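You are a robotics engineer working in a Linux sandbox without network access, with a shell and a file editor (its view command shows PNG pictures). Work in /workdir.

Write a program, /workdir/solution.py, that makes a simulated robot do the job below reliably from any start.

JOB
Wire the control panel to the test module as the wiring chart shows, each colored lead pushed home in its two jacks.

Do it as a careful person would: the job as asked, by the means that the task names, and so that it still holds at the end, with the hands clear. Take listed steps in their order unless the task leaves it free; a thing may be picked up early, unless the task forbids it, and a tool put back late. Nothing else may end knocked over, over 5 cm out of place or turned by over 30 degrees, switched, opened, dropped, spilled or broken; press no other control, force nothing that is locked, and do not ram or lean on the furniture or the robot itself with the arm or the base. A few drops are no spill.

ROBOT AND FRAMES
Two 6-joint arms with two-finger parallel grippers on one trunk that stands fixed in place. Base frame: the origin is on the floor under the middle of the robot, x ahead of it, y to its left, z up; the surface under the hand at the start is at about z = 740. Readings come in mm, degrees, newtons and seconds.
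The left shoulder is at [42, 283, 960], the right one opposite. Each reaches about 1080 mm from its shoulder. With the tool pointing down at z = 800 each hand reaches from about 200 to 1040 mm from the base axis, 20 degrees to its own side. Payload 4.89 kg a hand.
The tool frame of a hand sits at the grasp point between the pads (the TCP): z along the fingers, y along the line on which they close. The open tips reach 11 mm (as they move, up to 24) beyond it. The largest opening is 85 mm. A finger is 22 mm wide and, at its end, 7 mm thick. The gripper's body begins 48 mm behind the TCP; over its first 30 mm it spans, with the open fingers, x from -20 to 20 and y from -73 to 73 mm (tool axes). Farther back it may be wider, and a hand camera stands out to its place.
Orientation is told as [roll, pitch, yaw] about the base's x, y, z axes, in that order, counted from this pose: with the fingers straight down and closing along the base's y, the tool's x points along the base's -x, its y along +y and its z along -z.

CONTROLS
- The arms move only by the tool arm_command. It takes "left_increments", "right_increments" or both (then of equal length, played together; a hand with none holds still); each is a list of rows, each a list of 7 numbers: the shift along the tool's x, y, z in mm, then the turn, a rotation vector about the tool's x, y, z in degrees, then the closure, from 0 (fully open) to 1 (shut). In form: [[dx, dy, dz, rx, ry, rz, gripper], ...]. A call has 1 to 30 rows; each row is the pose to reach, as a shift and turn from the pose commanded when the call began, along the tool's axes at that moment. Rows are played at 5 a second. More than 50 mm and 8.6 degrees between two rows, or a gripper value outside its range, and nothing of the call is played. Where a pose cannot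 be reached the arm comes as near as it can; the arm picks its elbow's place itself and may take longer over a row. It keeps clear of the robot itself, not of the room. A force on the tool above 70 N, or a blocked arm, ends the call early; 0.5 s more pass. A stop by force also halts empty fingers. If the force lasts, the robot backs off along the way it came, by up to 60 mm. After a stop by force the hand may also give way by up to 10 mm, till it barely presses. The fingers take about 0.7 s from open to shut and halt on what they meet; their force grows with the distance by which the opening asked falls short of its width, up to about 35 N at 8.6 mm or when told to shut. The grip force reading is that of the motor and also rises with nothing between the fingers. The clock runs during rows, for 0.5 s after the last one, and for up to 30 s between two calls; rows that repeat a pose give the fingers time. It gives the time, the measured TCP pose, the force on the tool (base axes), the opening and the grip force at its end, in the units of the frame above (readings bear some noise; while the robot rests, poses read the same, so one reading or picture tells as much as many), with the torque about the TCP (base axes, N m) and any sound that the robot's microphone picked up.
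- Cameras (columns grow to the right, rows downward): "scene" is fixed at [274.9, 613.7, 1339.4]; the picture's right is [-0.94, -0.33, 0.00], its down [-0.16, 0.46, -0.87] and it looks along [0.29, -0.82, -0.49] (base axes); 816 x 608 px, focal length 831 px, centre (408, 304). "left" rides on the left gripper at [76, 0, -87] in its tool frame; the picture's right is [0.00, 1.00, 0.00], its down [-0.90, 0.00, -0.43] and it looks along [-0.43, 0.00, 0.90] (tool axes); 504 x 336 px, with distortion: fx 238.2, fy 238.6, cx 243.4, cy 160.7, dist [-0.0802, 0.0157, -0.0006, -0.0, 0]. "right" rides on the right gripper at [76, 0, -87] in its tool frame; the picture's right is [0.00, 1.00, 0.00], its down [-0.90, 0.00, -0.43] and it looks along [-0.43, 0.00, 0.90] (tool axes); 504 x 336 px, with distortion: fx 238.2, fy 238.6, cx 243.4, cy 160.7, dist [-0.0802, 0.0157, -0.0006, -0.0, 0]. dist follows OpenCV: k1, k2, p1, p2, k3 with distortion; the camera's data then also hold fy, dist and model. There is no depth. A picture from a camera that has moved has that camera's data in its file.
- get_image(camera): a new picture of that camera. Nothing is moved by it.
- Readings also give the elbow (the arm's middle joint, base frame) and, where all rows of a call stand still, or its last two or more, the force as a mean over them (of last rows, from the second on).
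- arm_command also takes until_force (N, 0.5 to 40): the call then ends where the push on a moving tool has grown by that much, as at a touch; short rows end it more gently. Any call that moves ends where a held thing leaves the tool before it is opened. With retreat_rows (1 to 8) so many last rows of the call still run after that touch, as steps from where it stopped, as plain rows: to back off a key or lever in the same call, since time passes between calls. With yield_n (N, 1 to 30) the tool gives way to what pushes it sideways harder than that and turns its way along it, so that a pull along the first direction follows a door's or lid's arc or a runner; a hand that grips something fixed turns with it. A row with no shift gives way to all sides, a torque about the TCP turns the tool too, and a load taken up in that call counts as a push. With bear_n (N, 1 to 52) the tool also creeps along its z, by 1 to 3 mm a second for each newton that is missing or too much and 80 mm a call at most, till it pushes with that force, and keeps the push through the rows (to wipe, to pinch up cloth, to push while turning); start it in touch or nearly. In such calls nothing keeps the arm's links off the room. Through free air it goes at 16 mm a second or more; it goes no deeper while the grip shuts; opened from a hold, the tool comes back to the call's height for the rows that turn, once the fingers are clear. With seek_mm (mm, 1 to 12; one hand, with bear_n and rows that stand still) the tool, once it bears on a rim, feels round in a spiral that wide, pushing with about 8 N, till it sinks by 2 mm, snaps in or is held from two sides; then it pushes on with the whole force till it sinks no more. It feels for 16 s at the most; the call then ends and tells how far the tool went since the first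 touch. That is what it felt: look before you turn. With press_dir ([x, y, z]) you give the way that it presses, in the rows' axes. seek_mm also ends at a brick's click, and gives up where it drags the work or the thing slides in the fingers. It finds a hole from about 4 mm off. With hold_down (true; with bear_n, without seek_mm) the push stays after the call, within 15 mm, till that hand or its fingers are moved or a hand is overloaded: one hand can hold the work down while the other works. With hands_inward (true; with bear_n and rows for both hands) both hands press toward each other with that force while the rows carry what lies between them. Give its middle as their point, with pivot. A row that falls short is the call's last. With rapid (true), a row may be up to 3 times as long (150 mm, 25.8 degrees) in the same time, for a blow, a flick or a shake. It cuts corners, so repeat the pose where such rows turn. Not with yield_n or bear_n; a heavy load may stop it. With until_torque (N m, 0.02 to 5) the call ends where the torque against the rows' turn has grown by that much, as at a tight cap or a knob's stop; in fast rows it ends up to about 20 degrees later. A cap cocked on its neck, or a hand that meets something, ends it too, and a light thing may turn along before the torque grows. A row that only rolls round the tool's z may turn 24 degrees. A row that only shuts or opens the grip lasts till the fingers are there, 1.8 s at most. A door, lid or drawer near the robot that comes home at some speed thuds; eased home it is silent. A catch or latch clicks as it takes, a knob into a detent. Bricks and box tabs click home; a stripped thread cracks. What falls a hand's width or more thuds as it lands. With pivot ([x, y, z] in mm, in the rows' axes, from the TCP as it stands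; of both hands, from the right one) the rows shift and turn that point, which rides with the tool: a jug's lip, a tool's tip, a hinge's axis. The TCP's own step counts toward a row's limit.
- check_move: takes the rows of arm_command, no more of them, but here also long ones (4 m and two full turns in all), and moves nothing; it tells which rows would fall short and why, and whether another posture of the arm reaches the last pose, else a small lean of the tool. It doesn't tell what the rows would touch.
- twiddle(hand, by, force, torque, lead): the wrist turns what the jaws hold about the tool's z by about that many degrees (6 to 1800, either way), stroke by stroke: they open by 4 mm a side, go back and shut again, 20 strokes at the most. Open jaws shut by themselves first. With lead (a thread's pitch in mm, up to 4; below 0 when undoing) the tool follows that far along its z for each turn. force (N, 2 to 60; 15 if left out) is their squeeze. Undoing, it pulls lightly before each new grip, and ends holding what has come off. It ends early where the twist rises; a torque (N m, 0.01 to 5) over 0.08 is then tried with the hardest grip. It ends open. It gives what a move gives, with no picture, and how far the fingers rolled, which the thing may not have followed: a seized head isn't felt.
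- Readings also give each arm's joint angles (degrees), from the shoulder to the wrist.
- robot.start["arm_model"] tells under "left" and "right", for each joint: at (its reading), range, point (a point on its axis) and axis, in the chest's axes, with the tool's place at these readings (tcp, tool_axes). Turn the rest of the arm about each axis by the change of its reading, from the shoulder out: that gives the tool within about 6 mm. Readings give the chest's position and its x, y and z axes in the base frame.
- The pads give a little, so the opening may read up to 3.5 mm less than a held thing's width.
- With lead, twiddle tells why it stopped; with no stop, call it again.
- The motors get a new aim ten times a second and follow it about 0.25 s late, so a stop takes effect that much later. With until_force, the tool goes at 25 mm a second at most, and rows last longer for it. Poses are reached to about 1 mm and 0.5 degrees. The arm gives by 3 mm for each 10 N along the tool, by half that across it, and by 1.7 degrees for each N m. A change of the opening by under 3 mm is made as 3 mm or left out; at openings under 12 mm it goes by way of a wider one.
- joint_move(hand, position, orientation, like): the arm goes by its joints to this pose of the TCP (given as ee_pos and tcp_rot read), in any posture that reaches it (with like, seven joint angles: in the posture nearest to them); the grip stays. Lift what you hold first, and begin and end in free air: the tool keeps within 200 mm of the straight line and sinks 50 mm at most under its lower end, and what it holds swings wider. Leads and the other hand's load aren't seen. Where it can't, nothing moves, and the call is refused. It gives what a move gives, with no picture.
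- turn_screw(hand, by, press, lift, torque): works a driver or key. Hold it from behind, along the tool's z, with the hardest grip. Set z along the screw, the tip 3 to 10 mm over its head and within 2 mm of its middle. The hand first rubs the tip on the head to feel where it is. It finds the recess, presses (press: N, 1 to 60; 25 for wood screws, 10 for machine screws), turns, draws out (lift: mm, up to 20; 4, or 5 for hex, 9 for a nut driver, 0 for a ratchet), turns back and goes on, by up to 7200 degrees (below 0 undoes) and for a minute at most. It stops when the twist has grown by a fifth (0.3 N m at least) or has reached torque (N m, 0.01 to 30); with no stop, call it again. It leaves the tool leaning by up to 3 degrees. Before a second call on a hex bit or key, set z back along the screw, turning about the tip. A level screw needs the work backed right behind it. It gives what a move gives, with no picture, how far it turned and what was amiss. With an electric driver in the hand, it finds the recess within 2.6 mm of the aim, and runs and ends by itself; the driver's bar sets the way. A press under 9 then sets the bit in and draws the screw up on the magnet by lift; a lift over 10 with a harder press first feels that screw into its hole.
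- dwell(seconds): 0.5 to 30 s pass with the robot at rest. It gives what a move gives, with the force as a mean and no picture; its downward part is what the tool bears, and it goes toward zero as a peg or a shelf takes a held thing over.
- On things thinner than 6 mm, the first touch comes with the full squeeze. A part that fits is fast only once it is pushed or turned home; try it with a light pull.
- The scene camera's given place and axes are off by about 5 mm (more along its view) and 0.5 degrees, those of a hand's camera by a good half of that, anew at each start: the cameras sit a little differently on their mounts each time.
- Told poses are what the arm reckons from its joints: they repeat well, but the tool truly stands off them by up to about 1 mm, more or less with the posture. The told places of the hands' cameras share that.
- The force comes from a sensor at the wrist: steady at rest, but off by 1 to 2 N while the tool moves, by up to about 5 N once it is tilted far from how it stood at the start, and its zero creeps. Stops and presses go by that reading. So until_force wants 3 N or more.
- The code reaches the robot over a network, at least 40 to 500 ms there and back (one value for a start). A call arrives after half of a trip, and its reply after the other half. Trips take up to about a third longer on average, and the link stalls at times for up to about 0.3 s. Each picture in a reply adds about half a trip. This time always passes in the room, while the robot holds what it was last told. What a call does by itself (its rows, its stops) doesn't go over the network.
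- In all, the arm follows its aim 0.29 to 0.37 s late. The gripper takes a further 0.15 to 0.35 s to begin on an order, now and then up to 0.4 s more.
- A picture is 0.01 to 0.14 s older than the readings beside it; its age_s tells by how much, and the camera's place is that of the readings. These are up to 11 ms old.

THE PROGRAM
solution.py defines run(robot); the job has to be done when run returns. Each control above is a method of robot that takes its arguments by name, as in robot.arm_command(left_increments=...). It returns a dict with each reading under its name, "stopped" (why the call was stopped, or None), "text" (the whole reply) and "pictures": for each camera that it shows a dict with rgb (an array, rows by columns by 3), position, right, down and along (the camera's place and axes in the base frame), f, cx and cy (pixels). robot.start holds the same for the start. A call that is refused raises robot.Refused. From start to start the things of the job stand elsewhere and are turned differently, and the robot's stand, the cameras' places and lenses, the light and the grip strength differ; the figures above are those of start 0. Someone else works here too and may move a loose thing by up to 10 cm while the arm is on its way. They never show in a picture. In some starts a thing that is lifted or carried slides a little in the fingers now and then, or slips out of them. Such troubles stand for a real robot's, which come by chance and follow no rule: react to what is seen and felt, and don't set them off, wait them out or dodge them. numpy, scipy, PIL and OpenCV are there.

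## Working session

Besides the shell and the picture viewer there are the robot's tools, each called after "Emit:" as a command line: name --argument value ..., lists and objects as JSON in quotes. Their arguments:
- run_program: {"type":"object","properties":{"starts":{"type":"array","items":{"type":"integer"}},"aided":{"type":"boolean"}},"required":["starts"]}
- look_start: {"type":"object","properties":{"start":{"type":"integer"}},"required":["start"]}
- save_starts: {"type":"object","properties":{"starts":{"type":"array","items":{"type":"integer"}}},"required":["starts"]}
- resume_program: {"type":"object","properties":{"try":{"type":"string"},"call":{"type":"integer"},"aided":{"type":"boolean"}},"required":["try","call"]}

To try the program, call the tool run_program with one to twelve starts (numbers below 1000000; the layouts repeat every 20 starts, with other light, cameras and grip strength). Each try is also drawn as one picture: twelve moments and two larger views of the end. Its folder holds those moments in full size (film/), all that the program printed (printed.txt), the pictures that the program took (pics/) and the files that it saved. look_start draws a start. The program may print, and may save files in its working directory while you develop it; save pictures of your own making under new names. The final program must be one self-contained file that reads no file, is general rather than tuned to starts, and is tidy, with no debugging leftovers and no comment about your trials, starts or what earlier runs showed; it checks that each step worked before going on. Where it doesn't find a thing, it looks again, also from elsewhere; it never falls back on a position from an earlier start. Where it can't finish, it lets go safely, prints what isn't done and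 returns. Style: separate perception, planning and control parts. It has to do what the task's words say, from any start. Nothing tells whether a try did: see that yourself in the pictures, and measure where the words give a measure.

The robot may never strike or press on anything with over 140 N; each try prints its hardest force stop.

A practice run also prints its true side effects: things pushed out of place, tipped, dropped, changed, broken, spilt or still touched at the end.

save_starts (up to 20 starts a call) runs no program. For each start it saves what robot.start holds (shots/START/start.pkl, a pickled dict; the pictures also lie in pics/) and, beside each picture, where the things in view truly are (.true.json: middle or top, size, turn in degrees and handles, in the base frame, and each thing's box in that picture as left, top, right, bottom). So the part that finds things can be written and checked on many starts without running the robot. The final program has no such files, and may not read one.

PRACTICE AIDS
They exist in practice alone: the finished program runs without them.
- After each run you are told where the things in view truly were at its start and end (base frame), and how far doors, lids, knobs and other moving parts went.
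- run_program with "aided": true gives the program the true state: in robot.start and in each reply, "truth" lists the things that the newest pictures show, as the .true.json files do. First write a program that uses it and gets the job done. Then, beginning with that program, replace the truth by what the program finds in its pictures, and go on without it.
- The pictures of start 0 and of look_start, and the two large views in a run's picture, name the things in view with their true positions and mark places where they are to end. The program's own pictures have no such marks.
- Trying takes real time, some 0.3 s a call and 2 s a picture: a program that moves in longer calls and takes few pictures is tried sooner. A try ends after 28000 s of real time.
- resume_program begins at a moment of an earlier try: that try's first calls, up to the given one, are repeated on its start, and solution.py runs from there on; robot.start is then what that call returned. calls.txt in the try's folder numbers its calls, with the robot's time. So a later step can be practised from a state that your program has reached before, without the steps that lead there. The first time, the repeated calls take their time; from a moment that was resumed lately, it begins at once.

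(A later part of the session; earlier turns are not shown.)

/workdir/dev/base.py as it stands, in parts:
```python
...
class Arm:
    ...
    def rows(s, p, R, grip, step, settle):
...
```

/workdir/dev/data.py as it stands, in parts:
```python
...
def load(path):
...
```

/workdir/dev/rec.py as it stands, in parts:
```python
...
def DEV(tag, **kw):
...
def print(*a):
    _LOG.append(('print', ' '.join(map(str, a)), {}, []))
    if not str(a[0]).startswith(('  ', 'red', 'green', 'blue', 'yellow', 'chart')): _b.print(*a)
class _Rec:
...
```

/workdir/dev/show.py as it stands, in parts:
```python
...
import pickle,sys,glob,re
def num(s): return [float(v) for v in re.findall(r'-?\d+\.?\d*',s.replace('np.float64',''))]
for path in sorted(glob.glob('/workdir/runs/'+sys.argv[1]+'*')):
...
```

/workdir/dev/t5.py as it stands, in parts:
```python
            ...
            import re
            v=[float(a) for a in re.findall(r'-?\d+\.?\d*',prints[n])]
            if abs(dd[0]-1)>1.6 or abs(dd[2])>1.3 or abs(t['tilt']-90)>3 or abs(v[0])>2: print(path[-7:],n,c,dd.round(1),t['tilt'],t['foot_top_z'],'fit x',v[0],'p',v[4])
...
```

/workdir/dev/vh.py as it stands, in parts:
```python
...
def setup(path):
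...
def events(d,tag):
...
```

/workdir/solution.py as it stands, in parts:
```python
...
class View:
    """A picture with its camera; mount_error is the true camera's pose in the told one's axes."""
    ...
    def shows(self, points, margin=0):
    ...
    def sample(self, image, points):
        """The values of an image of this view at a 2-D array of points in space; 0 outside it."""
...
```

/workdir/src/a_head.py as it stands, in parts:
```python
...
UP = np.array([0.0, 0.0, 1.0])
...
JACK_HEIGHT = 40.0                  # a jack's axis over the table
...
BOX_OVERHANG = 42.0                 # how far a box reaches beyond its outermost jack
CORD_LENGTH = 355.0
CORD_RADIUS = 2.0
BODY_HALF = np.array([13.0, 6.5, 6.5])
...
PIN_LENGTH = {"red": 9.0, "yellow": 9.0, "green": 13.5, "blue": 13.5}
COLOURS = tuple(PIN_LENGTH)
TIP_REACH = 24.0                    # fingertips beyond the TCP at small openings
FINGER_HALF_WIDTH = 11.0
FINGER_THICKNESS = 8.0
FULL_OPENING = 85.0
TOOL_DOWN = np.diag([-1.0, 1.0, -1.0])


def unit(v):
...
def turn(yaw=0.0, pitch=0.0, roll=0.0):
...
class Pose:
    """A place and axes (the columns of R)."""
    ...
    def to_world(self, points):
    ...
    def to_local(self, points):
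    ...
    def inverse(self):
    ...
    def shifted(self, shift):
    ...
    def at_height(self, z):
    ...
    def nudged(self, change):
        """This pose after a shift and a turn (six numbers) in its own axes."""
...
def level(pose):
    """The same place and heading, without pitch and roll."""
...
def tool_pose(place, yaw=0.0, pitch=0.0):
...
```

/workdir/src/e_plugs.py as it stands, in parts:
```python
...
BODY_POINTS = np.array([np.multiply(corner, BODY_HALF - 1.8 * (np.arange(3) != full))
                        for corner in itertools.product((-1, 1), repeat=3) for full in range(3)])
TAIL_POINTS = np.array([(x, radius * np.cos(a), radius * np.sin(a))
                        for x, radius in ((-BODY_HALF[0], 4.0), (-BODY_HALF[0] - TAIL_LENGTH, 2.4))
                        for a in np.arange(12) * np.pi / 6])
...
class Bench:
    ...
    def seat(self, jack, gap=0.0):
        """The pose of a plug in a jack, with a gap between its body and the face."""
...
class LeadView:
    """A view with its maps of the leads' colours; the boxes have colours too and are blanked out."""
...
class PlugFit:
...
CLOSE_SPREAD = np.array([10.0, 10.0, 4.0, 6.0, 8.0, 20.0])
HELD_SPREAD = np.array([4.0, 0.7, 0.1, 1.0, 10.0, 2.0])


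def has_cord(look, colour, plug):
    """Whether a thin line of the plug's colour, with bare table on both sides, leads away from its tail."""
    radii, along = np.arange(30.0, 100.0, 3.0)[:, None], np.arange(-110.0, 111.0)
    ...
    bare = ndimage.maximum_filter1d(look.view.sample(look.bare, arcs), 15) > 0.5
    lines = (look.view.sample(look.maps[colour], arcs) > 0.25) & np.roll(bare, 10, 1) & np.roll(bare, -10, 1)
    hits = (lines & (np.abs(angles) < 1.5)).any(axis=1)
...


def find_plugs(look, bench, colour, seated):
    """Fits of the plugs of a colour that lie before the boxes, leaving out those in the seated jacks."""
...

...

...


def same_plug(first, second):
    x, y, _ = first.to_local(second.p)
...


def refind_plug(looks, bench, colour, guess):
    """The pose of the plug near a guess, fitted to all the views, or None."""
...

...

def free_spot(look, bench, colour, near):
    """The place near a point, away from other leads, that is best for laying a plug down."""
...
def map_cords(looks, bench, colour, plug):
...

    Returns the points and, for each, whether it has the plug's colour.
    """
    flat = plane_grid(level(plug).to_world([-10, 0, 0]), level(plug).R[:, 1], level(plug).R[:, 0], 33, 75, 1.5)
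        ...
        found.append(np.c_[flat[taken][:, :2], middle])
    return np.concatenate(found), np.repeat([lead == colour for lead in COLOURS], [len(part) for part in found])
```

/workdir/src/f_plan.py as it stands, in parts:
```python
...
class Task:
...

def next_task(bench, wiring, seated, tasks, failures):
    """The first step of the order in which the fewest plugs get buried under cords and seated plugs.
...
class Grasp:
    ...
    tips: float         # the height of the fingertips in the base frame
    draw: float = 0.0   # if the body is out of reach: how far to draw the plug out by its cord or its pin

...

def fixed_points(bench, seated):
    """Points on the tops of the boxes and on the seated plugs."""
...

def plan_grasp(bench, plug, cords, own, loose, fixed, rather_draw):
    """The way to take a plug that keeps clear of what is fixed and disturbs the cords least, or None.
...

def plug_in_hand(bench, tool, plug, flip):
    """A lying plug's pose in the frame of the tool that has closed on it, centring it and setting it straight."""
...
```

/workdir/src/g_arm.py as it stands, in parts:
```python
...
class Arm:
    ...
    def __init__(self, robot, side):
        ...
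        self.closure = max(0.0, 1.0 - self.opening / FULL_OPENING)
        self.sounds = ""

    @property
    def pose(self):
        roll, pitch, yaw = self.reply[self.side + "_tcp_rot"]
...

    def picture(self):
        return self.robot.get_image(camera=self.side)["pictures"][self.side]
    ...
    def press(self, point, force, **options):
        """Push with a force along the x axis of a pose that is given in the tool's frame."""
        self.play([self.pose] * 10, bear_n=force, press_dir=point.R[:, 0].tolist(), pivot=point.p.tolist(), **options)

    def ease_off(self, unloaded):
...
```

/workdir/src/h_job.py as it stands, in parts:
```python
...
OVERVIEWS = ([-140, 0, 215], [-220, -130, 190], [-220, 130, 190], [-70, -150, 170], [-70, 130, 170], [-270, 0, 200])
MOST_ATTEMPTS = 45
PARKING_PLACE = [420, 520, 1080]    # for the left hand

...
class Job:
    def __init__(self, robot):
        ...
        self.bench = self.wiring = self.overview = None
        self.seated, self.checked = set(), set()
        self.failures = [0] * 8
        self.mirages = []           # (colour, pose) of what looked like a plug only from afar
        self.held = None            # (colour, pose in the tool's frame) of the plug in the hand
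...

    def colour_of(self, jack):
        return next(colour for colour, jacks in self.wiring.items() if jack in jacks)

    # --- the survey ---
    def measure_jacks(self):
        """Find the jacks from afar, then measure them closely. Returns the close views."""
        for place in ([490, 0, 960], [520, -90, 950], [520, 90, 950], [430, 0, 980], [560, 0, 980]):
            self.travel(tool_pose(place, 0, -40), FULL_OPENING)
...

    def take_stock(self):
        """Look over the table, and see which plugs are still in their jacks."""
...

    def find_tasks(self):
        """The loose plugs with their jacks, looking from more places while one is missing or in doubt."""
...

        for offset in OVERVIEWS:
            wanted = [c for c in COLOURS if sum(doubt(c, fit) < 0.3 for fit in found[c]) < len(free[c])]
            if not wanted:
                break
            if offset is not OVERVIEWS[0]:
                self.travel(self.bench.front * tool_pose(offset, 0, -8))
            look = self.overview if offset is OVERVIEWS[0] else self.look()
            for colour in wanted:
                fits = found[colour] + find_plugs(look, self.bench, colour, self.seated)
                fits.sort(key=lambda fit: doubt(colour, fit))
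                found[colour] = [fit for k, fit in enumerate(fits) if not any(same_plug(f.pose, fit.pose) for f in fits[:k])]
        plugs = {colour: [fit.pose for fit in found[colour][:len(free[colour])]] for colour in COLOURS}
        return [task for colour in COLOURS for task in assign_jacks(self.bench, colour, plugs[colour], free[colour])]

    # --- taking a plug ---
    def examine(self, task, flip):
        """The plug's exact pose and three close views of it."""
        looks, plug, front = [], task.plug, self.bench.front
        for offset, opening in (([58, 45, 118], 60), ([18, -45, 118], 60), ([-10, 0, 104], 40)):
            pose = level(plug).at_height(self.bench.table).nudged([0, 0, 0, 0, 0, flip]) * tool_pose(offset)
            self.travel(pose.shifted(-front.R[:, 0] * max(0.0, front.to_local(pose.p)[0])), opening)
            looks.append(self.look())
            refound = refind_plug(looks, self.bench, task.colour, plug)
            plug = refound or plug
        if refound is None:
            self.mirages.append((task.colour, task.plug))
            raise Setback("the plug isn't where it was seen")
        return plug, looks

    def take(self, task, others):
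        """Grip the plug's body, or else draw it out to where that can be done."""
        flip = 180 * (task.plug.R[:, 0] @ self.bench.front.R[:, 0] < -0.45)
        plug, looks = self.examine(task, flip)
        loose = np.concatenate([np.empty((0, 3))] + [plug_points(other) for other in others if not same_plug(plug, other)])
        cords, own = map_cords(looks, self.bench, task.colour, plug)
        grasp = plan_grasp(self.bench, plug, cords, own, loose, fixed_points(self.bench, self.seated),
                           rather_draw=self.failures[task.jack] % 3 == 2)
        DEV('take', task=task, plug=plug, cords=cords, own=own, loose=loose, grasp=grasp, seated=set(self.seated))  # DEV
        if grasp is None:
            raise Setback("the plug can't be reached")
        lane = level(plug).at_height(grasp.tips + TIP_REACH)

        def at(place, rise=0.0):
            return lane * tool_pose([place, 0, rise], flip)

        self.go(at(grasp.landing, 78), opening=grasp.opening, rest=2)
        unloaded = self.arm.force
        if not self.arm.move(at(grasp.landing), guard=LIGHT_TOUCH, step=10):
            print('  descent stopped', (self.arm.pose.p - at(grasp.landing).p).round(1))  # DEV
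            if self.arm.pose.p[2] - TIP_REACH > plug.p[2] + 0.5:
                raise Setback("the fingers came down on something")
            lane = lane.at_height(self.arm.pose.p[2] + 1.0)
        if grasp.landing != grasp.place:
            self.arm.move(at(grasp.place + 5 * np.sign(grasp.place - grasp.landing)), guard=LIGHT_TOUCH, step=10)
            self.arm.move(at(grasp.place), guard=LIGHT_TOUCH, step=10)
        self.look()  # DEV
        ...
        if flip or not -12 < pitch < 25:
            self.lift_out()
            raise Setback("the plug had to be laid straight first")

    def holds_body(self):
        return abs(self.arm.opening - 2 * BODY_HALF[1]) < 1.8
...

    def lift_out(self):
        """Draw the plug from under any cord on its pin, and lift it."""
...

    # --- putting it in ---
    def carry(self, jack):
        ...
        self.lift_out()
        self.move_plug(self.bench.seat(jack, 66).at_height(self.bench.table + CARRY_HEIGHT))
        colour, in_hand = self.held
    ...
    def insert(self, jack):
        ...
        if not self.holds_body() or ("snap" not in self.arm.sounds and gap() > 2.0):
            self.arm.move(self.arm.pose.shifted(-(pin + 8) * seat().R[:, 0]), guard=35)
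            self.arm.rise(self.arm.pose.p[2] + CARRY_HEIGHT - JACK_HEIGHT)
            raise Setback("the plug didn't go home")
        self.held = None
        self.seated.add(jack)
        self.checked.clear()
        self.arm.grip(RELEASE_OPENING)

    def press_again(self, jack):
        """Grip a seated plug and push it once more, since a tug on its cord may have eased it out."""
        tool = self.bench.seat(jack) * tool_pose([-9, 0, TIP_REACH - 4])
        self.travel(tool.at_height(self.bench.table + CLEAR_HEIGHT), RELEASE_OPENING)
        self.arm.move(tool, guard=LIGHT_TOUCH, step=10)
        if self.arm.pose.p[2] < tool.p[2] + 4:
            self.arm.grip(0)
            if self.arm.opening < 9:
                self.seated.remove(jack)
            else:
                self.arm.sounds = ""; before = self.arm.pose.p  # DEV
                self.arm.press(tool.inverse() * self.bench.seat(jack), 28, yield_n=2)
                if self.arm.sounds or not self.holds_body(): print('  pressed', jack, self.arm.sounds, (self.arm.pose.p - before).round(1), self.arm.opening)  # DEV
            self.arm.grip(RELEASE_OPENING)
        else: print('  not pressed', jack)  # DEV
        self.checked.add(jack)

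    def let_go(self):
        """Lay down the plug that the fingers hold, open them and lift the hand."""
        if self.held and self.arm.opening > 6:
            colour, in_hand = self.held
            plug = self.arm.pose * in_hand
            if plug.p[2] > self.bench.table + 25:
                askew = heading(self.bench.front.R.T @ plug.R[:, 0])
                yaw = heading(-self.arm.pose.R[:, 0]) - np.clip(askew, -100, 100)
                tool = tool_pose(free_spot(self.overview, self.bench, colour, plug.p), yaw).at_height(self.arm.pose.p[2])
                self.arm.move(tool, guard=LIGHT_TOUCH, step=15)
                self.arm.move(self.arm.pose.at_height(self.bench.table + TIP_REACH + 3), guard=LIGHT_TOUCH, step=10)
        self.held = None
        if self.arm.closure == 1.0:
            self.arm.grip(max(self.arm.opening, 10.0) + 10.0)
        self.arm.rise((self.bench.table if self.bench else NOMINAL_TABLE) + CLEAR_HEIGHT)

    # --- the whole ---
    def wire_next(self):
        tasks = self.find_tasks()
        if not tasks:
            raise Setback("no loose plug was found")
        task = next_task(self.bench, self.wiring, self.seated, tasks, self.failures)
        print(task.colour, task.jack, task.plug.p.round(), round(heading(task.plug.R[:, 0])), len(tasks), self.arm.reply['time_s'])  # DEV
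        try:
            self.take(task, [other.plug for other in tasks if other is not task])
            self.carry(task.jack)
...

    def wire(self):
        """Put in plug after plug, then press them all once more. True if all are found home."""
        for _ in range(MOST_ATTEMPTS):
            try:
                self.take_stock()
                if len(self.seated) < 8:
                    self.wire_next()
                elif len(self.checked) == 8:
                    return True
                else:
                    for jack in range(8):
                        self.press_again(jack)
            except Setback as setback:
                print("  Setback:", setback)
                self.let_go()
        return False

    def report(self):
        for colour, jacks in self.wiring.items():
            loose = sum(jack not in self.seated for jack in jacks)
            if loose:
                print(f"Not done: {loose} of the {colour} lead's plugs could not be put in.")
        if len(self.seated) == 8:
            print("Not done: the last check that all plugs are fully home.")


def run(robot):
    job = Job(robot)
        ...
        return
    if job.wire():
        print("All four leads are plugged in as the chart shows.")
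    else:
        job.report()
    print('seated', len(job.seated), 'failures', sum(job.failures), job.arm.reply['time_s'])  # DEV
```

```bash
cd /workdir; python - <<'EOF'
import pickle,numpy as np
d=pickle.load(open('runs/010_start2/log.pkl','rb')); c=0
for l in d['log']:
    if l[0] in('get_image','arm_command'): c+=1
    if l[0]=='arm_command' and c in (763,764): print(c,[x for x in l[2]['text'].split('\n') if not x.startswith(('chest','left_c','left_t','left_g','right_c','right_t','right_g','right_m'))], l[2].keys())
EOF
```

```text
763 ['time_s: 1648.9', 'left_ee_pos: [419.7, 519.3, 1080.0]', 'left_joint angles: [-36.5, -19.5, 0.0, 115.1, 95.6, 90.0, -36.5]', 'left_elbow: [-50.0, 330.2, 1361.0]', 'right_ee_pos: [605.1, 317.4, 853.6]', 'right_joint angles: [45.1, 79.9, 0.0, 1.3, 81.5, 90.0, 105.2]', 'right_elbow: [350.2, -117.9, 1034.9]', 'right hand out of reach, approached as far as the arm can: row 1 (row 1: joint 3 at its end (1 is at the shoulder); short by 23.0 mm and 0.0 degrees)', "right joints allow a turn about the tool's z of: [70.0, -280.0]"] dict_keys(['stopped', 'text', 'time_s', 'left_ee_pos', 'left_tcp_rot', 'left_contact_force', 'left_torque', 'left_grip_width', 'left_gripper_force', 'left_joint angles', 'left_elbow', 'right_ee_pos', 'right_tcp_rot', 'right_contact_force', 'right_torque', 'right_grip_width', 'right_gripper_force', 'right_joint angles', 'right_elbow', 'right hand out of reach, approached as far as the arm can', "right joints allow a turn about the tool's z of", 'chest position', 'chest axes', 'truth', 'pictures'])
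764 ['time_s: 1652.0', 'left_ee_pos: [419.7, 519.3, 1080.0]', 'left_joint angles: [-36.5, -19.5, 0.0, 115.1, 95.6, 90.0, -36.5]', 'left_elbow: [-50.0, 330.2, 1361.0]', 'right_ee_pos: [612.9, 320.9, 808.6]', 'right_joint angles: [44.9, 83.1, 0.0, 1.2, 84.9, 90.0, 105.0]', 'right_elbow: [354.0, -117.2, 1010.9]', 'right hand out of reach, approached as far as the arm can: row 6 (row 6: joint 3 at its end (1 is at the shoulder); short by 10.0 mm and 0.0 degrees)', "right joints allow a turn about the tool's z of: [70.0, -280.0]"] dict_keys(['stopped', 'text', 'time_s', 'left_ee_pos', 'left_tcp_rot', 'left_contact_force', 'left_torque', 'left_grip_width', 'left_gripper_force', 'left_joint angles', 'left_elbow', 'right_ee_pos', 'right_tcp_rot', 'right_contact_force', 'right_torque', 'right_grip_width', 'right_gripper_force', 'right_joint angles', 'right_elbow', 'right hand out of reach, approached as far as the arm can', "right joints allow a turn about the tool's z of", 'chest position', 'chest axes', 'truth', 'pictures'])
```

```bash
cd /workdir; cat > dev/reach.py <<'EOF'
from data import *
import json
d=pickle.load(open('/workdir/runs/010_start2/log.pkl','rb')); m=d['start']['arm_model']['right']
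J=m['joints'] if 'joints' in m else None
print({k:(v if k!='joints' else None) for k,v in m.items()})
for j in J: print(j)
EOF
cd dev; python reach.py; python - <<'EOF'
import glob,json,numpy as np
for f in sorted(glob.glob('/workdir/shots/*/'),key=lambda s:int(s.split('/')[-2])):
    T={}
    for g in glob.glob(f+'**/*.true.json',recursive=True):
        j=json.load(open(g)); j=j if isinstance(j,list) else j.get('things',j.get('truth'))
        for t in j: T[(t['name'],tuple(np.round(t['centre'])))]=t
    pl=np.array([k[1] for k in T if k[0].endswith('plug')]); s=[k[1] for k in T if k[0]=='track signal']; d=[k[1] for k in T if k[0]=='new decoder']
    if s: cy=s[0][1]-425; fx=s[0][0]+60
    else: cy=d[0][1]+350; fx=d[0][0]+85
    r=np.hypot(pl[:,0]-42,pl[:,1]+283); print(f.split('/')[-2],fx,cy,pl[r.argmax()][:2],r.max().round(),end=' | ')
EOF
```

```text
{'at': [8.96, 8.35, 0.0, 90.25, 98.61, 89.96, 8.97], 'range': [[-170.0, 170.0], [-95.0, 112.0], [0.0, 0.0], [2.0, 164.0], [-66.0, 273.0], [-170.0, 170.0], [-175.0, 175.0]], 'point': [[60.0, -420.0, 0.0], [38.5, -283.7, 0.0], [38.5, -283.7, 0.0], [119.9, -403.5, 420.5], [502.7, -343.1, 361.9], [483.0, -217.7, 361.9], [581.7, -202.0, 261.9]], 'axis': [[0.0, 0.0, 1.0], [-0.1557, 0.9878, 0.0], [0.0, 0.0, 0.0], [-0.1557, 0.9878, 0.0], [0.1557, -0.9878, 0.0], [-0.9878, -0.1557, -0.0001], [0.0, 0.0007, -1.0]], 'slides': [False, False, False, False, False, False, False], 'tcp': [581.7, -201.9, 119.8], 'tool_axes': [[-1.0, 0.0003, 0.0], [0.0003, 1.0, 0.0007], [0.0, 0.0007, -1.0]]}
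0 645.0 -105.0 [589.  73.] 653.0 | 1 645.0 -5.0 [560. 193.] 703.0 | 2 695.0 45.0 [574. 223.] 734.0 | 3 645.0 -5.0 [559. 216.] 719.0 | 4 695.0 45.0 [614. 252.] 783.0 | 5 645.0 -5.0 [552. 202.] 704.0 | 6 695.0 45.0 [581. 254.] 761.0 | 7 645.0 -5.0 [539. 214.] 703.0 | 8 645.0 -5.0 [538. 185.] 682.0 | 9 695.0 45.0 [650. 259.] 815.0 | 10 695.0 -105.0 [649.  -7.] 667.0 | 11 645.0 45.0 [530. 253.] 725.0 | 12 645.0 -5.0 [558. 203.] 709.0 | 13 695.0 -55.0 [601. 157.] 711.0 | 14 645.0 45.0 [546. 233.] 721.0 | 15 645.0 45.0 [525. 276.] 739.0 | 16 645.0 -5.0 [544. 212.] 705.0 | 17 645.0 -5.0 [563. 177.] 695.0 | 18 645.0 45.0 [571. 276.] 770.0 | 19 645.0 -5.0 [591. 207.] 736.0 | Traceback (most recent call last):
  File "/workdir/dev/reach.py", line 6, in <module>
    for j in J: print(j)
             ^
TypeError: 'NoneType' object is not iterable
```

```bash
cd /workdir
python - <<'EOF'
def edit(p,*pairs):
    s=open(p).read()
    for a,b in pairs:
        if isinstance(a,tuple):
            i=s.index(a[0]); j=s.index(a[1],i) if a[1] else len(s); s=s[:i]+b+s[j:]
        else:
            assert s.count(a)==1,(p,a,s.count(a)); s=s.replace(a,b)
    open(p,'w').write(s)
open('dev/ed.py','w').write('''def edit(p,*pairs):
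    p='/workdir/src/'+p; s=open(p).read()
    for a,b in pairs:
        if isinstance(a,tuple):
            i=s.index(a[0]); j=s.index(a[1],i) if a[1] else len(s); s=s[:i]+b+s[j:]
        else:
            assert s.count(a)==1,(p,a,s.count(a)); s=s.replace(a,b)
    open(p,'w').write(s)
''')
edit('src/a_head.py',
 ('CORD_LENGTH = 355.0\n','FREE_SIDES = 90.0                   # how far to each side of the boxes the table is free of tall things\nCORD_LENGTH = 355.0\n'),
 ('FULL_OPENING = 85.0\n','FULL_OPENING = 85.0\nARM_REACH = 912.0                   # from the arm\'s first axis, with the hand pointing down near the table\nARM_GIVE = 0.28                     # mm for each newton on the tool\n'))
edit('src/e_plugs.py',
 ('HELD_SPREAD = np.array([4.0, 0.7, 0.1, 1.0, 10.0, 2.0])\n','HELD_SPREAD = np.array([4.0, 0.7, 0.1, 1.0, 10.0, 2.0])\nSEATED_SPREAD = np.array([6.0, 1.0, 0.1, 1.0, 1.0, 3.0])\n'),
 ('''    """Whether a thin line of the plug's colour, with bare table on both sides, leads away from its tail."""''',
  '''    """Whether a thin coloured line, with bare table on both sides, leads away from a plug's tail."""'''),
 ('def has_cord(look, colour, plug):','def has_cord(look, plug):'),
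 ('lines = (look.view.sample(look.maps[colour], arcs) > 0.25)','lines = (look.view.sample(sum(look.maps.values()), arcs) > 0.25)'),
 (('def find_plugs(','def same_plug'),'''def is_loose(look, bench, plug, seated):
    """Whether a plug lies on the free part of the table, and isn't just a seated one in the line of sight."""
    x, y, z = bench.front.to_local(plug.p)
    eye = look.view.camera.p
    off_sight = [np.linalg.norm(np.cross(bench.seat(jack, 6).p - eye, unit(plug.p - eye))) for jack in seated]
    return ((x < -6 or abs(y) > bench.half_width) and abs(y) < bench.half_width + FREE_SIDES and z < -12
            and min(off_sight, default=np.inf) > 20)


def find_plugs(look, bench, colour, seated):
    """Fits of the loose plugs of a colour; seated are the jacks that hold such a plug."""
    middle = bench.front.to_world([-190, 0, BODY_HALF[2] - JACK_HEIGHT])
    found = []
    for guess in spot_plugs(look, colour, middle, bench.half_width + FREE_SIDES + 30, 220):
        both_ways = [guess.nudged([0, 0, 0, 0, 0, yaw]) for yaw in (0, 180) if is_loose(look, bench, guess, seated)]
        fits = [fit_plug([look], colour, prior, LYING_SPREAD) for prior in both_ways if has_cord(look, prior)]
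        fits = [fit for fit in fits if fit.sound and is_loose(look, bench, fit.pose, seated)]
        found += sorted(fits, key=lambda fit: fit.doubt)[:1]
    return found


'''),
 (('def refind_plug(','def free_spot'),'''def refind_plug(looks, bench, colour, guess, seated):
    """The pose of the loose plug near a guess, fitted to all the views, or None."""
    guess = level(guess).at_height(bench.table + BODY_HALF[2])
    for prior in [guess] + spot_plugs(looks[-1], colour, guess.p, 50, 50):
        fit = fit_plug(looks, colour, prior, CLOSE_SPREAD)
        if fit.sound and any(has_cord(look, fit.pose) and is_loose(look, bench, fit.pose, seated) for look in looks):
            return fit.pose
    return None


def seat_gap(look, bench, colour, jack):
    """How far a plug stands out of its jack: infinite if it isn't there, None if it is hidden."""
    fit = fit_plug([look], colour, bench.seat(jack), SEATED_SPREAD)
    DEV('gap', jack=jack, colour=colour, fit=fit)  # DEV
    if fit.hidden > 0.6:
        return None
    return -bench.seat(jack).to_local(fit.pose.p)[0] if fit.filled > 0.6 else np.inf


'''),
 ("    Returns the points and, for each, whether it has the plug's colour.\n","    Returns the points and their colours.\n"),
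 ("np.repeat([lead == colour for lead in COLOURS], [len(part) for part in found])","np.repeat(COLOURS, [len(part) for part in found])"),
)
edit('src/f_plan.py',
 (('def next_task(','# -----'),'''def next_task(bench, wiring, seated, tasks, waiting):
    """The first step of the order in which the fewest plugs get buried or dragged about.

    waiting gives each jack a rank; plugs of a higher rank wait for the others.
    """
    by_jack = {task.jack: task for task in tasks}

    @functools.cache
    def course(colour, ends_seated):
        ends = [bench.seat(end) if is_seated else by_jack[end].plug
                for end, is_seated in zip(wiring[colour], ends_seated) if is_seated or end in by_jack]
        return cord_course(*ends) if len(ends) == 2 else None

    @functools.cache
    def burden(jack, own_ends, colour, ends_seated):
        """What one lead, with these of its ends seated, adds to the trouble of moving a plug."""
        task, cord = by_jack[jack], course(colour, ends_seated)
        trouble = sum(10.0 * hand_collides(plug_points(bench.seat(end)), level(task.plug), -5, 26, bench.table + 1, 6)
                      for end, is_seated in zip(wiring[colour], ends_seated) if is_seated)
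        if cord is None:
            return trouble
        if colour == task.colour:
            cord = cord[20:] if jack == wiring[colour][0] else cord[:-20]
            if not any(ends_seated):
                other = by_jack[sum(wiring[colour]) - jack].plug
                trouble += (np.linalg.norm(bench.jacks[jack].p - other.p) / 350) ** 4
        elif sum(ends_seated) == 1:
            moved = course(task.colour, own_ends)
            trouble += 0.2 + 0.8 * (moved is not None and np.linalg.norm(cord[:, None] - moved, axis=2).min() < 15)
        distance = np.linalg.norm(cord - task.plug.p[:2], axis=1).min()
        return trouble + np.exp(-(distance / 30) ** 2) * (1.0 if any(ends_seated) else 0.5)

    def cost(done, jack):
        state = {colour: tuple(end in done for end in ends) for colour, ends in wiring.items()}
        now = sum(burden(jack, state[by_jack[jack].colour], colour, state[colour]) for colour in wiring)
        return now + least_cost(done | {jack})

    @functools.cache
    def least_cost(done):
        return min((cost(done, jack) for jack in by_jack if jack not in done), default=0.0)

    return min(tasks, key=lambda task: (waiting[task.jack], cost(frozenset(seated), task.jack)))


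'''),
 (('    draw: float = 0.0','def fixed_points'),'''    draw: float         # if the body is out of reach: how far to draw the plug out by its cord or its pin
    cost: float


def plug_points(pose):
    """Points all over a plug, pin included."""
    tail = np.linspace(TAIL_POINTS[:12], TAIL_POINTS[12:], 3).reshape(-1, 3)
    pin = [[x, 0, 2] for x in np.linspace(BODY_HALF[0], BODY_HALF[0] + max(PIN_LENGTH.values()), 5)]
    return pose.to_world(np.r_[BODY_POINTS, BODY_POINTS * [0.6, 1, 1], BODY_POINTS * [0.2, 1, 1], tail, pin])


'''),
 (('def plan_grasp(','def plug_in_hand'),'''def plan_grasp(bench, plug, cords, own, loose, fixed, reaches, rather_draw):
    """The way to take a plug that keeps clear of what is fixed and disturbs the cords least.

    cords are points on cords, and own marks those of the plug's colour; loose and fixed are points on
    loose plugs and on fixed things; reaches tells whether the arm gets to a place.
    """
    nose_up = plug.R[2, 0] > 0.07
    places = {-9: 0.0, -5: 6.0, -13: 3.0} if nose_up else {-5: 0.0, -1: 3.0, -9: 2.0, -13: 8.0}
    plug = level(plug)
    floor = max(plug.p[2] - BODY_HALF[2] - 1.0, bench.table)
    x, y, _ = plug.to_local(cords).T
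    y, height = np.abs(y), cords[:, 2] - floor
    outward = plug.R[:, 0] @ -bench.front.R[:, 0]
    stations = np.arange(-133, 64, 4)
    too_far = np.array([not reaches(plug.to_world([at, 0, 0])) for at in stations])
    options = []
    for opening, lift in itertools.product((26.0, 19.0), (1.5, 5.0)):
        tips = floor + lift
        own_cord = own & (x < -BODY_HALF[0]) & (y < opening / 2 - 1) & (height < 15)
        met = np.clip((height + CORD_RADIUS - lift) / 3, 0, 1) * ~own_cord
        met *= np.clip((opening / 2 + FINGER_THICKNESS + 1 + 0.1 * height - y) / 2, 0, 1)
        snags = met * (y < BODY_HALF[1]) * (height < 13) * (np.abs(x) > BODY_HALF[0])
        blocked = too_far | [hand_collides(fixed, plug, at, opening, tips, 2.0) for at in stations]

        def way_cost(start, end):
            """What it costs to go along the table: cords are nearly taut when pushed away from the boxes."""
            if blocked[(stations >= min(start, end)) & (stations <= max(start, end))].any():
                return np.inf
            way = np.sign(end - start)
            pushed = np.clip((end - x) * way + FINGER_HALF_WIDTH + 5, 0, None) * ((x - start) * way > 0)
            return 0.1 * abs(end - start) + (met @ pushed) * (0.015 if way * outward > 0.3 else 0.005)

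        for landing in range(-65, 44, 4):
            landed_on = 2 * met[np.abs(x - landing) < FINGER_HALF_WIDTH + 2.5].sum()
            base = (opening < 25) + 2 * (lift > 2) + landed_on
            base += sum(dislike * hand_collides(loose, plug, landing, opening, tips, margin)
                        for margin, dislike in ((0.5, 100), (2.0, 25), (4.0, 8)))
            dragged = 3 * snags[(x > min(landing, 0)) & (x < max(landing, 0))].sum()
            for place, dislike in places.items():
                sweep = 0 if place == landing else 6 + dragged
                options.append(Grasp(landing, place, opening, tips, 0, base + dislike + sweep + way_cost(landing, place)))
            draw = landing + 5 + 8 * np.sign(landing)
            holds = (own_cord & (np.abs(x - landing) < 6)).any() if landing < -36 else landing < -28 or 6 < landing < 20
            if holds and lift < 2 and bench.front.to_local(plug.to_world([draw, 0, 0]))[0] > -230:
                cost = base + landed_on + dragged + (0 if rather_draw else 35) + way_cost(landing, landing + draw)
                options.append(Grasp(landing, landing, opening, tips, draw, cost))
    return min(options, key=lambda grasp: grasp.cost + 40 * (rather_draw and not grasp.draw))


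def retreat_before_lift(plug, colour, cords, own, grasp):
    """How far to draw a gripped plug back, so that it doesn't lift a cord on its pin."""
    x, y, _ = level(plug).to_local(cords).T
    tip = BODY_HALF[0] + PIN_LENGTH[colour]
    ahead = (x > min(grasp.landing, grasp.place) - 5 * ~own) & (np.abs(y) < 18) & ~(own & (x < 0) & (np.abs(y) < 12))
    return float(np.clip(tip + 8 - x[ahead].min(initial=np.inf), 4, 60))


def worst_hindrance(bench, wiring, seated, task, cords, colours):
    """The jack whose plug, once pulled out, would most likely free a buried plug, or None."""
    def hindrance(jack):
        colour = next(colour for colour, jacks in wiring.items() if jack in jacks)
        near = np.linalg.norm(cords[colours == colour, :2] - task.plug.to_world([-10, 0, 0])[:2], axis=1) < 30
        return (colour != task.colour) * near.sum() / np.linalg.norm(bench.seat(jack).p - task.plug.p)

    return max((jack for jack in seated if hindrance(jack) > 0), key=hindrance, default=None)


'''),
)
edit('src/g_arm.py',
 ('''        self.sounds = ""

''','''        self.sounds = ""
        self.axis = np.add(robot.start["chest position"], robot.start["arm_model"][side]["point"][0])

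'''),
 ('''    def picture(self):''','''    def shortfall(self, place):
        """The shift that brings a place within reach."""
        away = (place - self.axis) * [1, 1, 0]
        return -unit(away) * max(0.0, np.linalg.norm(away) - ARM_REACH)

    def reaches(self, place):
        return not self.shortfall(place).any()

    def picture(self):'''),
 ('''        """Push with a force along the x axis of a pose that is given in the tool's frame."""
        self.play([self.pose] * 10, bear_n=force, press_dir=point.R[:, 0].tolist(), pivot=point.p.tolist(), **options)
''','''        """Push with a force along the x axis of a pose that is given in the tool's frame, then relax."""
        if self.play([self.pose] * 10, bear_n=force, press_dir=point.R[:, 0].tolist(), pivot=point.p.tolist(), **options):
            self.move(self.pose.shifted(ARM_GIVE * self.force))
'''))
edit('src/h_job.py',
 ('MOST_ATTEMPTS = 45\n','HOME_GAP = 1.8                      # the most that a plug may seem to stand out of its jack\nPATIENCE = 4                        # failures after which a plug waits for the others\nMOST_ATTEMPTS = 50\n'),
 ('''        self.seated, self.checked = set(), set()
        self.failures = [0] * 8
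''','''        self.seated = set()
        self.failures, self.repairs = [0] * 8, [0] * 8
'''),
 (('    def colour_of(','    # --- the survey'),'''    def colour_of(self, jack):
        return next(colour for colour, jacks in self.wiring.items() if jack in jacks)

    def seated_ends(self, colour):
        return [jack for jack in self.wiring[colour] if jack in self.seated]

'''),
 (('    def take_stock(','    def find_tasks'),''),
 (('        for offset in OVERVIEWS:','        plugs = {colour'),'''        for offset in OVERVIEWS:
            wanted = [c for c in COLOURS if sum(doubt(c, fit) < 0.3 for fit in found[c]) < len(free[c])]
            if not wanted:
                break
            self.travel(self.bench.front * tool_pose(offset, 0, -8), FULL_OPENING)
            look = self.look()
            if offset is OVERVIEWS[0]:
                self.overview = look
            for colour in wanted:
                fits = found[colour] + find_plugs(look, self.bench, colour, self.seated_ends(colour))
                fits.sort(key=lambda fit: doubt(colour, fit))
                found[colour] = [fit for k, fit in enumerate(fits) if not any(same_plug(f.pose, fit.pose) for f in fits[:k])]
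'''),
 (('    def examine(','    def holds_body'),'''    def examine(self, task, flip):
        """Three close views of a plug; they give the task the plug's exact pose."""
        looks, plug, front = [], task.plug, self.bench.front
        side = self.bench.half_width + FREE_SIDES
        for offset, opening in (([58, 45, 118], 60), ([18, -45, 118], 60), ([-10, 0, 104], 40)):
            pose = level(plug).at_height(self.bench.table).nudged([0, 0, 0, 0, 0, flip]) * tool_pose(offset)
            place = front.to_world(np.clip(front.to_local(pose.p), [-np.inf, -side, 0], [0, side, np.inf]))
            self.travel(Pose(place + self.arm.shortfall(place), pose.R), opening)
            looks.append(self.look())
            refound = refind_plug(looks, self.bench, task.colour, plug, self.seated_ends(task.colour))
            plug = refound or plug
        if refound is None:
            self.mirages.append((task.colour, task.plug))
            raise Setback("the plug isn't where it was seen")
        task.plug = plug
        return looks

    def choose_grasp(self, task, others, looks):
        """A grasp and the retreat before lifting. If the plug is buried too deep, another is pulled out."""
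        neighbours = [fit_plug(looks, other.colour, other.plug, CLOSE_SPREAD).pose for other in others
                      if np.linalg.norm(other.plug.p - task.plug.p) < 90 and not same_plug(task.plug, other.plug)]
        loose = np.concatenate([np.empty((0, 3))] + [plug_points(plug) for plug in neighbours])
        cords, colours = map_cords(looks, self.bench, task.colour, task.plug)
        own, failures = colours == task.colour, self.failures[task.jack] % PATIENCE
        grasp = plan_grasp(self.bench, task.plug, cords, own, loose, fixed_points(self.bench, self.seated),
                           self.arm.reaches, rather_draw=failures == 2)
        retreat = retreat_before_lift(task.plug, task.colour, cords, own, grasp)
        print('  grasp', (grasp.landing, grasp.place, grasp.opening, round(grasp.tips - self.bench.table, 1)), round(min(grasp.cost, 999), 1), round(retreat))  # DEV
        DEV('take', task=task, plug=task.plug, cords=cords, own=own, loose=loose, grasp=grasp, seated=set(self.seated))  # DEV
        hindrance = worst_hindrance(self.bench, self.wiring, self.seated, task, cords, colours)
        if hindrance is not None and (grasp.cost > 90 or failures == PATIENCE - 1):
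            self.failures[hindrance] = (self.failures[task.jack] // PATIENCE + 2) * PATIENCE
            self.unplug(hindrance)
            raise Setback("another plug had to come out first")
        if grasp.cost == np.inf:
            raise Setback("the plug can't be reached")
        return grasp, retreat

    def take(self, task, others):
        """Grip the plug's body and lift it, or else draw it out to where that can be done."""
        flip = 180 * (task.plug.R[:, 0] @ self.bench.front.R[:, 0] < -0.45)
        grasp, retreat = self.choose_grasp(task, others, self.examine(task, flip))
        plug = task.plug
        lane = level(plug).at_height(grasp.tips + TIP_REACH)

        def at(place, rise=0.0):
            return lane * tool_pose([place, 0, rise], flip)

        self.go(at(grasp.landing, 78), opening=grasp.opening, rest=2)
        unloaded = self.arm.force
        if not self.arm.move(at(grasp.landing), guard=LIGHT_TOUCH, step=10):
            print('  descent stopped', (self.arm.pose.p - at(grasp.landing).p).round(1))  # DEV
            if self.arm.pose.p[2] - TIP_REACH > plug.p[2] + 0.5:
                raise Setback("the fingers came down on something")
            lane = lane.at_height(self.arm.pose.p[2] + 1.0)
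        if grasp.landing != grasp.place:
            self.arm.move(at(grasp.place + 5 * np.sign(grasp.place - grasp.landing)), guard=LIGHT_TOUCH, step=10)
            self.arm.move(at(grasp.place), guard=LIGHT_TOUCH, step=10)
        self.look()  # DEV
        self.arm.grip(0)
        if grasp.draw:
            if not self.arm.move(at(grasp.place + grasp.draw, 2), guard=LIGHT_TOUCH, step=10):
                self.arm.ease_off(unloaded)
            raise Setback("the plug had to be drawn into the open first")
        if not self.holds_body():
            print('  width', self.arm.opening)  # DEV
            if self.arm.opening < 2 * BODY_HALF[1]:
                self.mirages.append((task.colour, plug))
            raise Setback("the fingers don't hold the plug alone")
        self.held = task.colour, plug_in_hand(self.bench, self.arm.pose, plug, flip)
        if not self.arm.move(self.arm.pose.shifted(UP - retreat * lane.R[:, 0]), guard=LIGHT_TOUCH, step=10):
            self.arm.ease_off(unloaded)
        self.move_plug((self.arm.pose * self.held[1]).at_height(self.bench.table + CARRY_HEIGHT))
        if flip or not -12 < -np.degrees(np.arcsin(plug.R[2, 0])) < 25:
            raise Setback("the plug had to be laid straight first")

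'''),
 (('    def lift_out(','    # --- putting'),''),
 ('''        self.lift_out()
        self.move_plug(self.bench.seat(jack, 66)''','''        self.move_plug(self.bench.seat(jack, 66)'''),
 ('''            self.arm.move(self.arm.pose.shifted(-(pin + 8) * seat().R[:, 0]), guard=35)
            self.arm.rise(self.arm.pose.p[2] + CARRY_HEIGHT - JACK_HEIGHT)
''','''            self.withdraw(jack)
'''),
 (('        self.checked.clear()','    def let_go'),'''        self.arm.grip(RELEASE_OPENING)

    def withdraw(self, jack):
        """Pull the held plug out of a jack, and lift it."""
        outward = -self.bench.jacks[jack].R[:, 0]
        self.arm.move(self.arm.pose.shifted(20 * outward), guard=35, step=4)
        self.arm.move(self.arm.pose.shifted(20 * outward), guard=LIGHT_TOUCH, step=10)
        self.arm.rise(self.arm.pose.p[2] + CARRY_HEIGHT - JACK_HEIGHT)

    # --- plugs that are in ---
    def grip_seated(self, jack):
        """Grip the plug in a jack. True if there is one."""
        tool = self.bench.seat(jack) * tool_pose([-9, 0, TIP_REACH - 4])
        self.travel(tool.at_height(self.bench.table + CLEAR_HEIGHT), RELEASE_OPENING)
        self.arm.move(tool, guard=LIGHT_TOUCH, step=10)
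        if self.arm.pose.p[2] > tool.p[2] + 7:
            raise Setback("a cord keeps the fingers from a seated plug")
        self.arm.grip(0)
        if self.arm.opening < 9:
            self.seated.remove(jack)
        return jack in self.seated

    def press_again(self, jack):
        if self.grip_seated(jack):
            self.arm.press(self.arm.pose.inverse() * self.bench.seat(jack), 25, yield_n=2)
        self.arm.grip(RELEASE_OPENING)

    def unplug(self, jack):
        print('  unplug', jack)  # DEV
        if self.grip_seated(jack):
            self.held = self.colour_of(jack), self.arm.pose.inverse() * self.bench.seat(jack)
            self.seated.remove(jack)
            self.withdraw(jack)
        self.let_go()

    def not_home(self):
        """The jacks whose plugs are seen to be gone, or to stand out, from wherever they can be seen."""
        unsure, faulty = set(self.seated), set()
        for side in (0, -80, 80):
            if not unsure:
                break
            self.travel(self.bench.front * tool_pose([45, side, 125]), FULL_OPENING)
            look = self.look()
            gaps = {jack: seat_gap(look, self.bench, self.colour_of(jack), jack) for jack in unsure}
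            unsure -= {jack for jack, gap in gaps.items() if gap is not None and gap < HOME_GAP}
            faulty |= {jack for jack, gap in gaps.items() if gap is not None}
        if unsure: print('  unsure', {k: gaps[k] and round(float(gaps[k]), 1) for k in unsure})  # DEV
        return faulty & unsure

    def repair(self, jack):
        """Push a plug in again; if that didn't help, a cord is pinched behind it and it has to come out."""
        self.repairs[jack] += 1
        if self.repairs[jack] % 2:
            self.press_again(jack)
        else:
            self.unplug(jack)

'''),
 ('self.seated, tasks, self.failures)','self.seated, tasks, [count // PATIENCE for count in self.failures])'),
 ('self.take(task, [other.plug for other in tasks if other is not task])','self.take(task, [other for other in tasks if other is not task])'),
 (('    def wire(self):','def run('),'''    def wire(self):
        """Put in plug after plug, seeing each time that those before are still home."""
        for _ in range(MOST_ATTEMPTS):
            try:
                self.faulty = self.not_home()
                if mendable := [jack for jack in self.faulty if self.repairs[jack] < 5]:
                    self.repair(mendable[0])
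                elif len(self.seated) < 8:
                    self.wire_next()
                else:
                    return
            except Setback as setback:
                print("  Setback:", setback)
                self.let_go()

    def report(self):
        left_over = [self.colour_of(jack) for jack in range(8) if jack not in self.seated - self.faulty]
        if left_over:
            print("Not done: these plugs aren't home:", ", ".join(left_over))
        else:
            print("All four leads are plugged in as the chart shows.")


'''),
 ('''        self.seated = set()
''','''        self.seated, self.faulty = set(), set()
'''),
 ('''    if job.wire():
        print("All four leads are plugged in as the chart shows.")
    else:
        job.report()
''','''    job.wire()
    job.let_go()
    job.report()
'''),
)
EOF
sed -i "s/if not str(a\[0\]).startswith(('  ', 'red', 'green', 'blue', 'yellow', 'chart'))/if not str(a[0]).startswith(('  ', 'red', 'green', 'blue', 'yellow', 'chart', 'All four'))/" dev/rec.py
cat src/*.py dev/rec.py > solution.py; cat > dev/t4.py <<'EOF'
"""offline smoke test of planner on a logged run"""
from vh import *
import time
d,pics,b,err=setup('/workdir/runs/010_start2')
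W=dict(red=(0,5),yellow=(2,7),green=(1,4),blue=(3,6))
for n,seated in ((10,set()),(16,{0}),(31,{0})):
    look=LeadView(View(pics[n-1][0],err),b); tasks=[]
    for c in COLOURS:
        free=[j for j in W[c] if j not in seated]
        F=sorted(find_plugs(look,b,c,[j for j in W[c] if j in seated]),key=lambda f:f.doubt)[:len(free)]
        tasks+=assign_jacks(b,c,[f.pose for f in F],free)
    t0=time.time(); order=[]; s=set(seated); T=list(tasks)
    while T:
        t=next_task(b,W,s,T,[0]*8); order.append(t.colour[0]+str(t.jack)); s.add(t.jack); T=[u for u in T if u is not t]
    print(n,order,round(time.time()-t0,1))
for n,e in list(events(d,'take'))[:12]:
    looks=[LeadView(View(pics[k][0],err),b) for k in range(n-3,n)]; c=e['task']['colour']
    p=refind_plug(looks,b,c,e['plug'],[j for j in W[c] if j in e['seated']])
    if p is None: print(n,'none'); continue
    cords,cols=map_cords(looks,b,c,p)
    g=plan_grasp(b,p,cords,cols==c,e['loose'],fixed_points(b,e['seated']),lambda p:True,False)
    print(n,c,g,retreat_before_lift(p,c,cords,cols==c,g),worst_hindrance(b,W,e['seated'],Task(c,p,0),cords,cols))
looks=[LeadView(View(pics[k][0],err),b) for k in range(68,71)]
print(refind_plug(looks,b,'red',Pose(np.array([661,-13,746.]),turn(-28)),[0]))
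EOF
cd dev; python t4.py | sed 's/np.float64//g' | cut -c1-200
```

```text
10 ['b3', 'b6', 'y7', 'y2', 'g4', 'g1', 'r5', 'r0'] 0.2
16 ['b3', 'b6', 'r5', 'y7', 'y2', 'g4', 'g1'] 0.1
31 ['y2', 'y7', 'b3', 'b6', 'r5', 'g4', 'g1'] 0.1
13 red Grasp(landing=-5, place=-5, opening=26.0, tips=(741.363962640038), draw=0, cost=(0.0)) 4.0 None
19 yellow Grasp(landing=19, place=-5, opening=19.0, tips=(741.363962640038), draw=0, cost=(13.824594402417844)) 39.99999999999997 0
23 yellow Grasp(landing=31, place=-5, opening=19.0, tips=(741.363962640038), draw=0, cost=(15.331791939399226)) 39.999999999999986 0
29 yellow Grasp(landing=-5, place=-5, opening=26.0, tips=(741.363962640038), draw=0, cost=(0.0)) 4.0 None
34 green Grasp(landing=-5, place=-5, opening=26.0, tips=(741.363962640038), draw=0, cost=(0.0)) 4.0 None
40 green Grasp(landing=-5, place=-5, opening=19.0, tips=(741.363962640038), draw=0, cost=(1.0)) 4.0 0
46 yellow Grasp(landing=-5, place=-5, opening=26.0, tips=(741.363962640038), draw=0, cost=(0.0)) 4.0 None
54 blue Grasp(landing=-5, place=-5, opening=26.0, tips=(741.363962640038), draw=0, cost=(0.0)) 4.0 None
65 blue Grasp(landing=-5, place=-5, opening=26.0, tips=(741.8675705315694), draw=0, cost=(40.0)) 44.49999999999994 7
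107 yellow Grasp(landing=-5, place=-5, opening=26.0, tips=(741.363962640038), draw=0, cost=(0.0)) 4.0 None
118 red Grasp(landing=-45, place=-45, opening=19.0, tips=(743.0398096187464), draw=np.int64(-48), cost=(150.87216397736773)) 60.0 4
128 none
Pose(p=array([658.54, -10.87, 747.73]), R=array([[ 0.87,  0.49, -0.05],
       [-0.49,  0.87, -0.02],
       [ 0.03,  0.05,  1.  ]]))
```

```bash
cd /workdir; cat > dev/show.py <<'EOF'
"""one line per odd attempt. usage: show.py RUNGLOB [all]"""
import pickle,sys,glob,re
def num(s): return [float(v) for v in re.findall(r'-?\d+\.?\d*',s.replace('np.float64',''))]
for path in sorted(glob.glob('/workdir/runs/'+sys.argv[1]+('*' if 'start' not in sys.argv[1] else ''))):
    d=pickle.load(open(path+'/log.pkl','rb')); n=0; rows=[]; order=[]
    for l in d['log']:
        if l[0]=='get_image': n+=1
        if l[0]=='arm_command' and rows:
            h=l[2].get('heard')
            if h and h!='snap': rows[-1][1]+=f' <{h}@{[w for w in l[3] if w not in("play","move","<genexpr>")][0]}>'; rows[-1][0]=True
            if 'out of reach' in l[2]['text']: rows[-1][1]+=' <reach>'; rows[-1][0]=True
        if l[0]!='print': continue
        t=l[1]
        if t.startswith(('red','green','blue','yellow')):
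            v=num(t); rows.append([False,f"{n} {t[0]}{int(v[0])} ({v[1]:.0f},{v[2]:.0f},{v[4]:.0f}°)"]); order.append(f"{t[0]}{int(v[0])}")
        elif not rows: continue
        elif t.startswith('  grasp'):
            v=num(t); rows[-1][1]+=f' G{n}:'+','.join(f'{a:g}' for a in v[:6]); rows[-1][0]|=v[4]>20
        elif t.startswith('  held'):
            v=num(t); odd=abs(v[0])>2.6 or abs(v[4])>10 or v[6]<0.85
            if odd: rows[-1][1]+=f' H{n}:x{v[0]:g} p{v[4]:g} f{v[6]:g} w{v[9]:g}'; rows[-1][0]=True
        elif t.startswith('  push'):
            v=num(t); odd=abs(v[1])>2.2 or abs(v[2])>1.5 or abs(v[3])>1.5 or 'True' not in t
            if odd: rows[-1][1]+=f" P{v[0]:g}>{v[1]:g},{v[2]:g},{v[3]:g} {'snap' if 'True' in t else 'silent'}"; rows[-1][0]=True
        elif t.startswith(('seated','All four')): pass
        else: rows[-1][1]+=' !'+t.replace('Setback: ','').replace('the ','').strip()[:44]; rows[-1][0]=True
    print('==',path[14:],' '.join(order))
    last=None
    for odd,t in rows:
        key=re.sub(r'[-\d.]+','',t)
        if (odd or len(sys.argv)>2) and key!=last: print('  ',t)
        last=key
EOF
```

```text
(no output)
```

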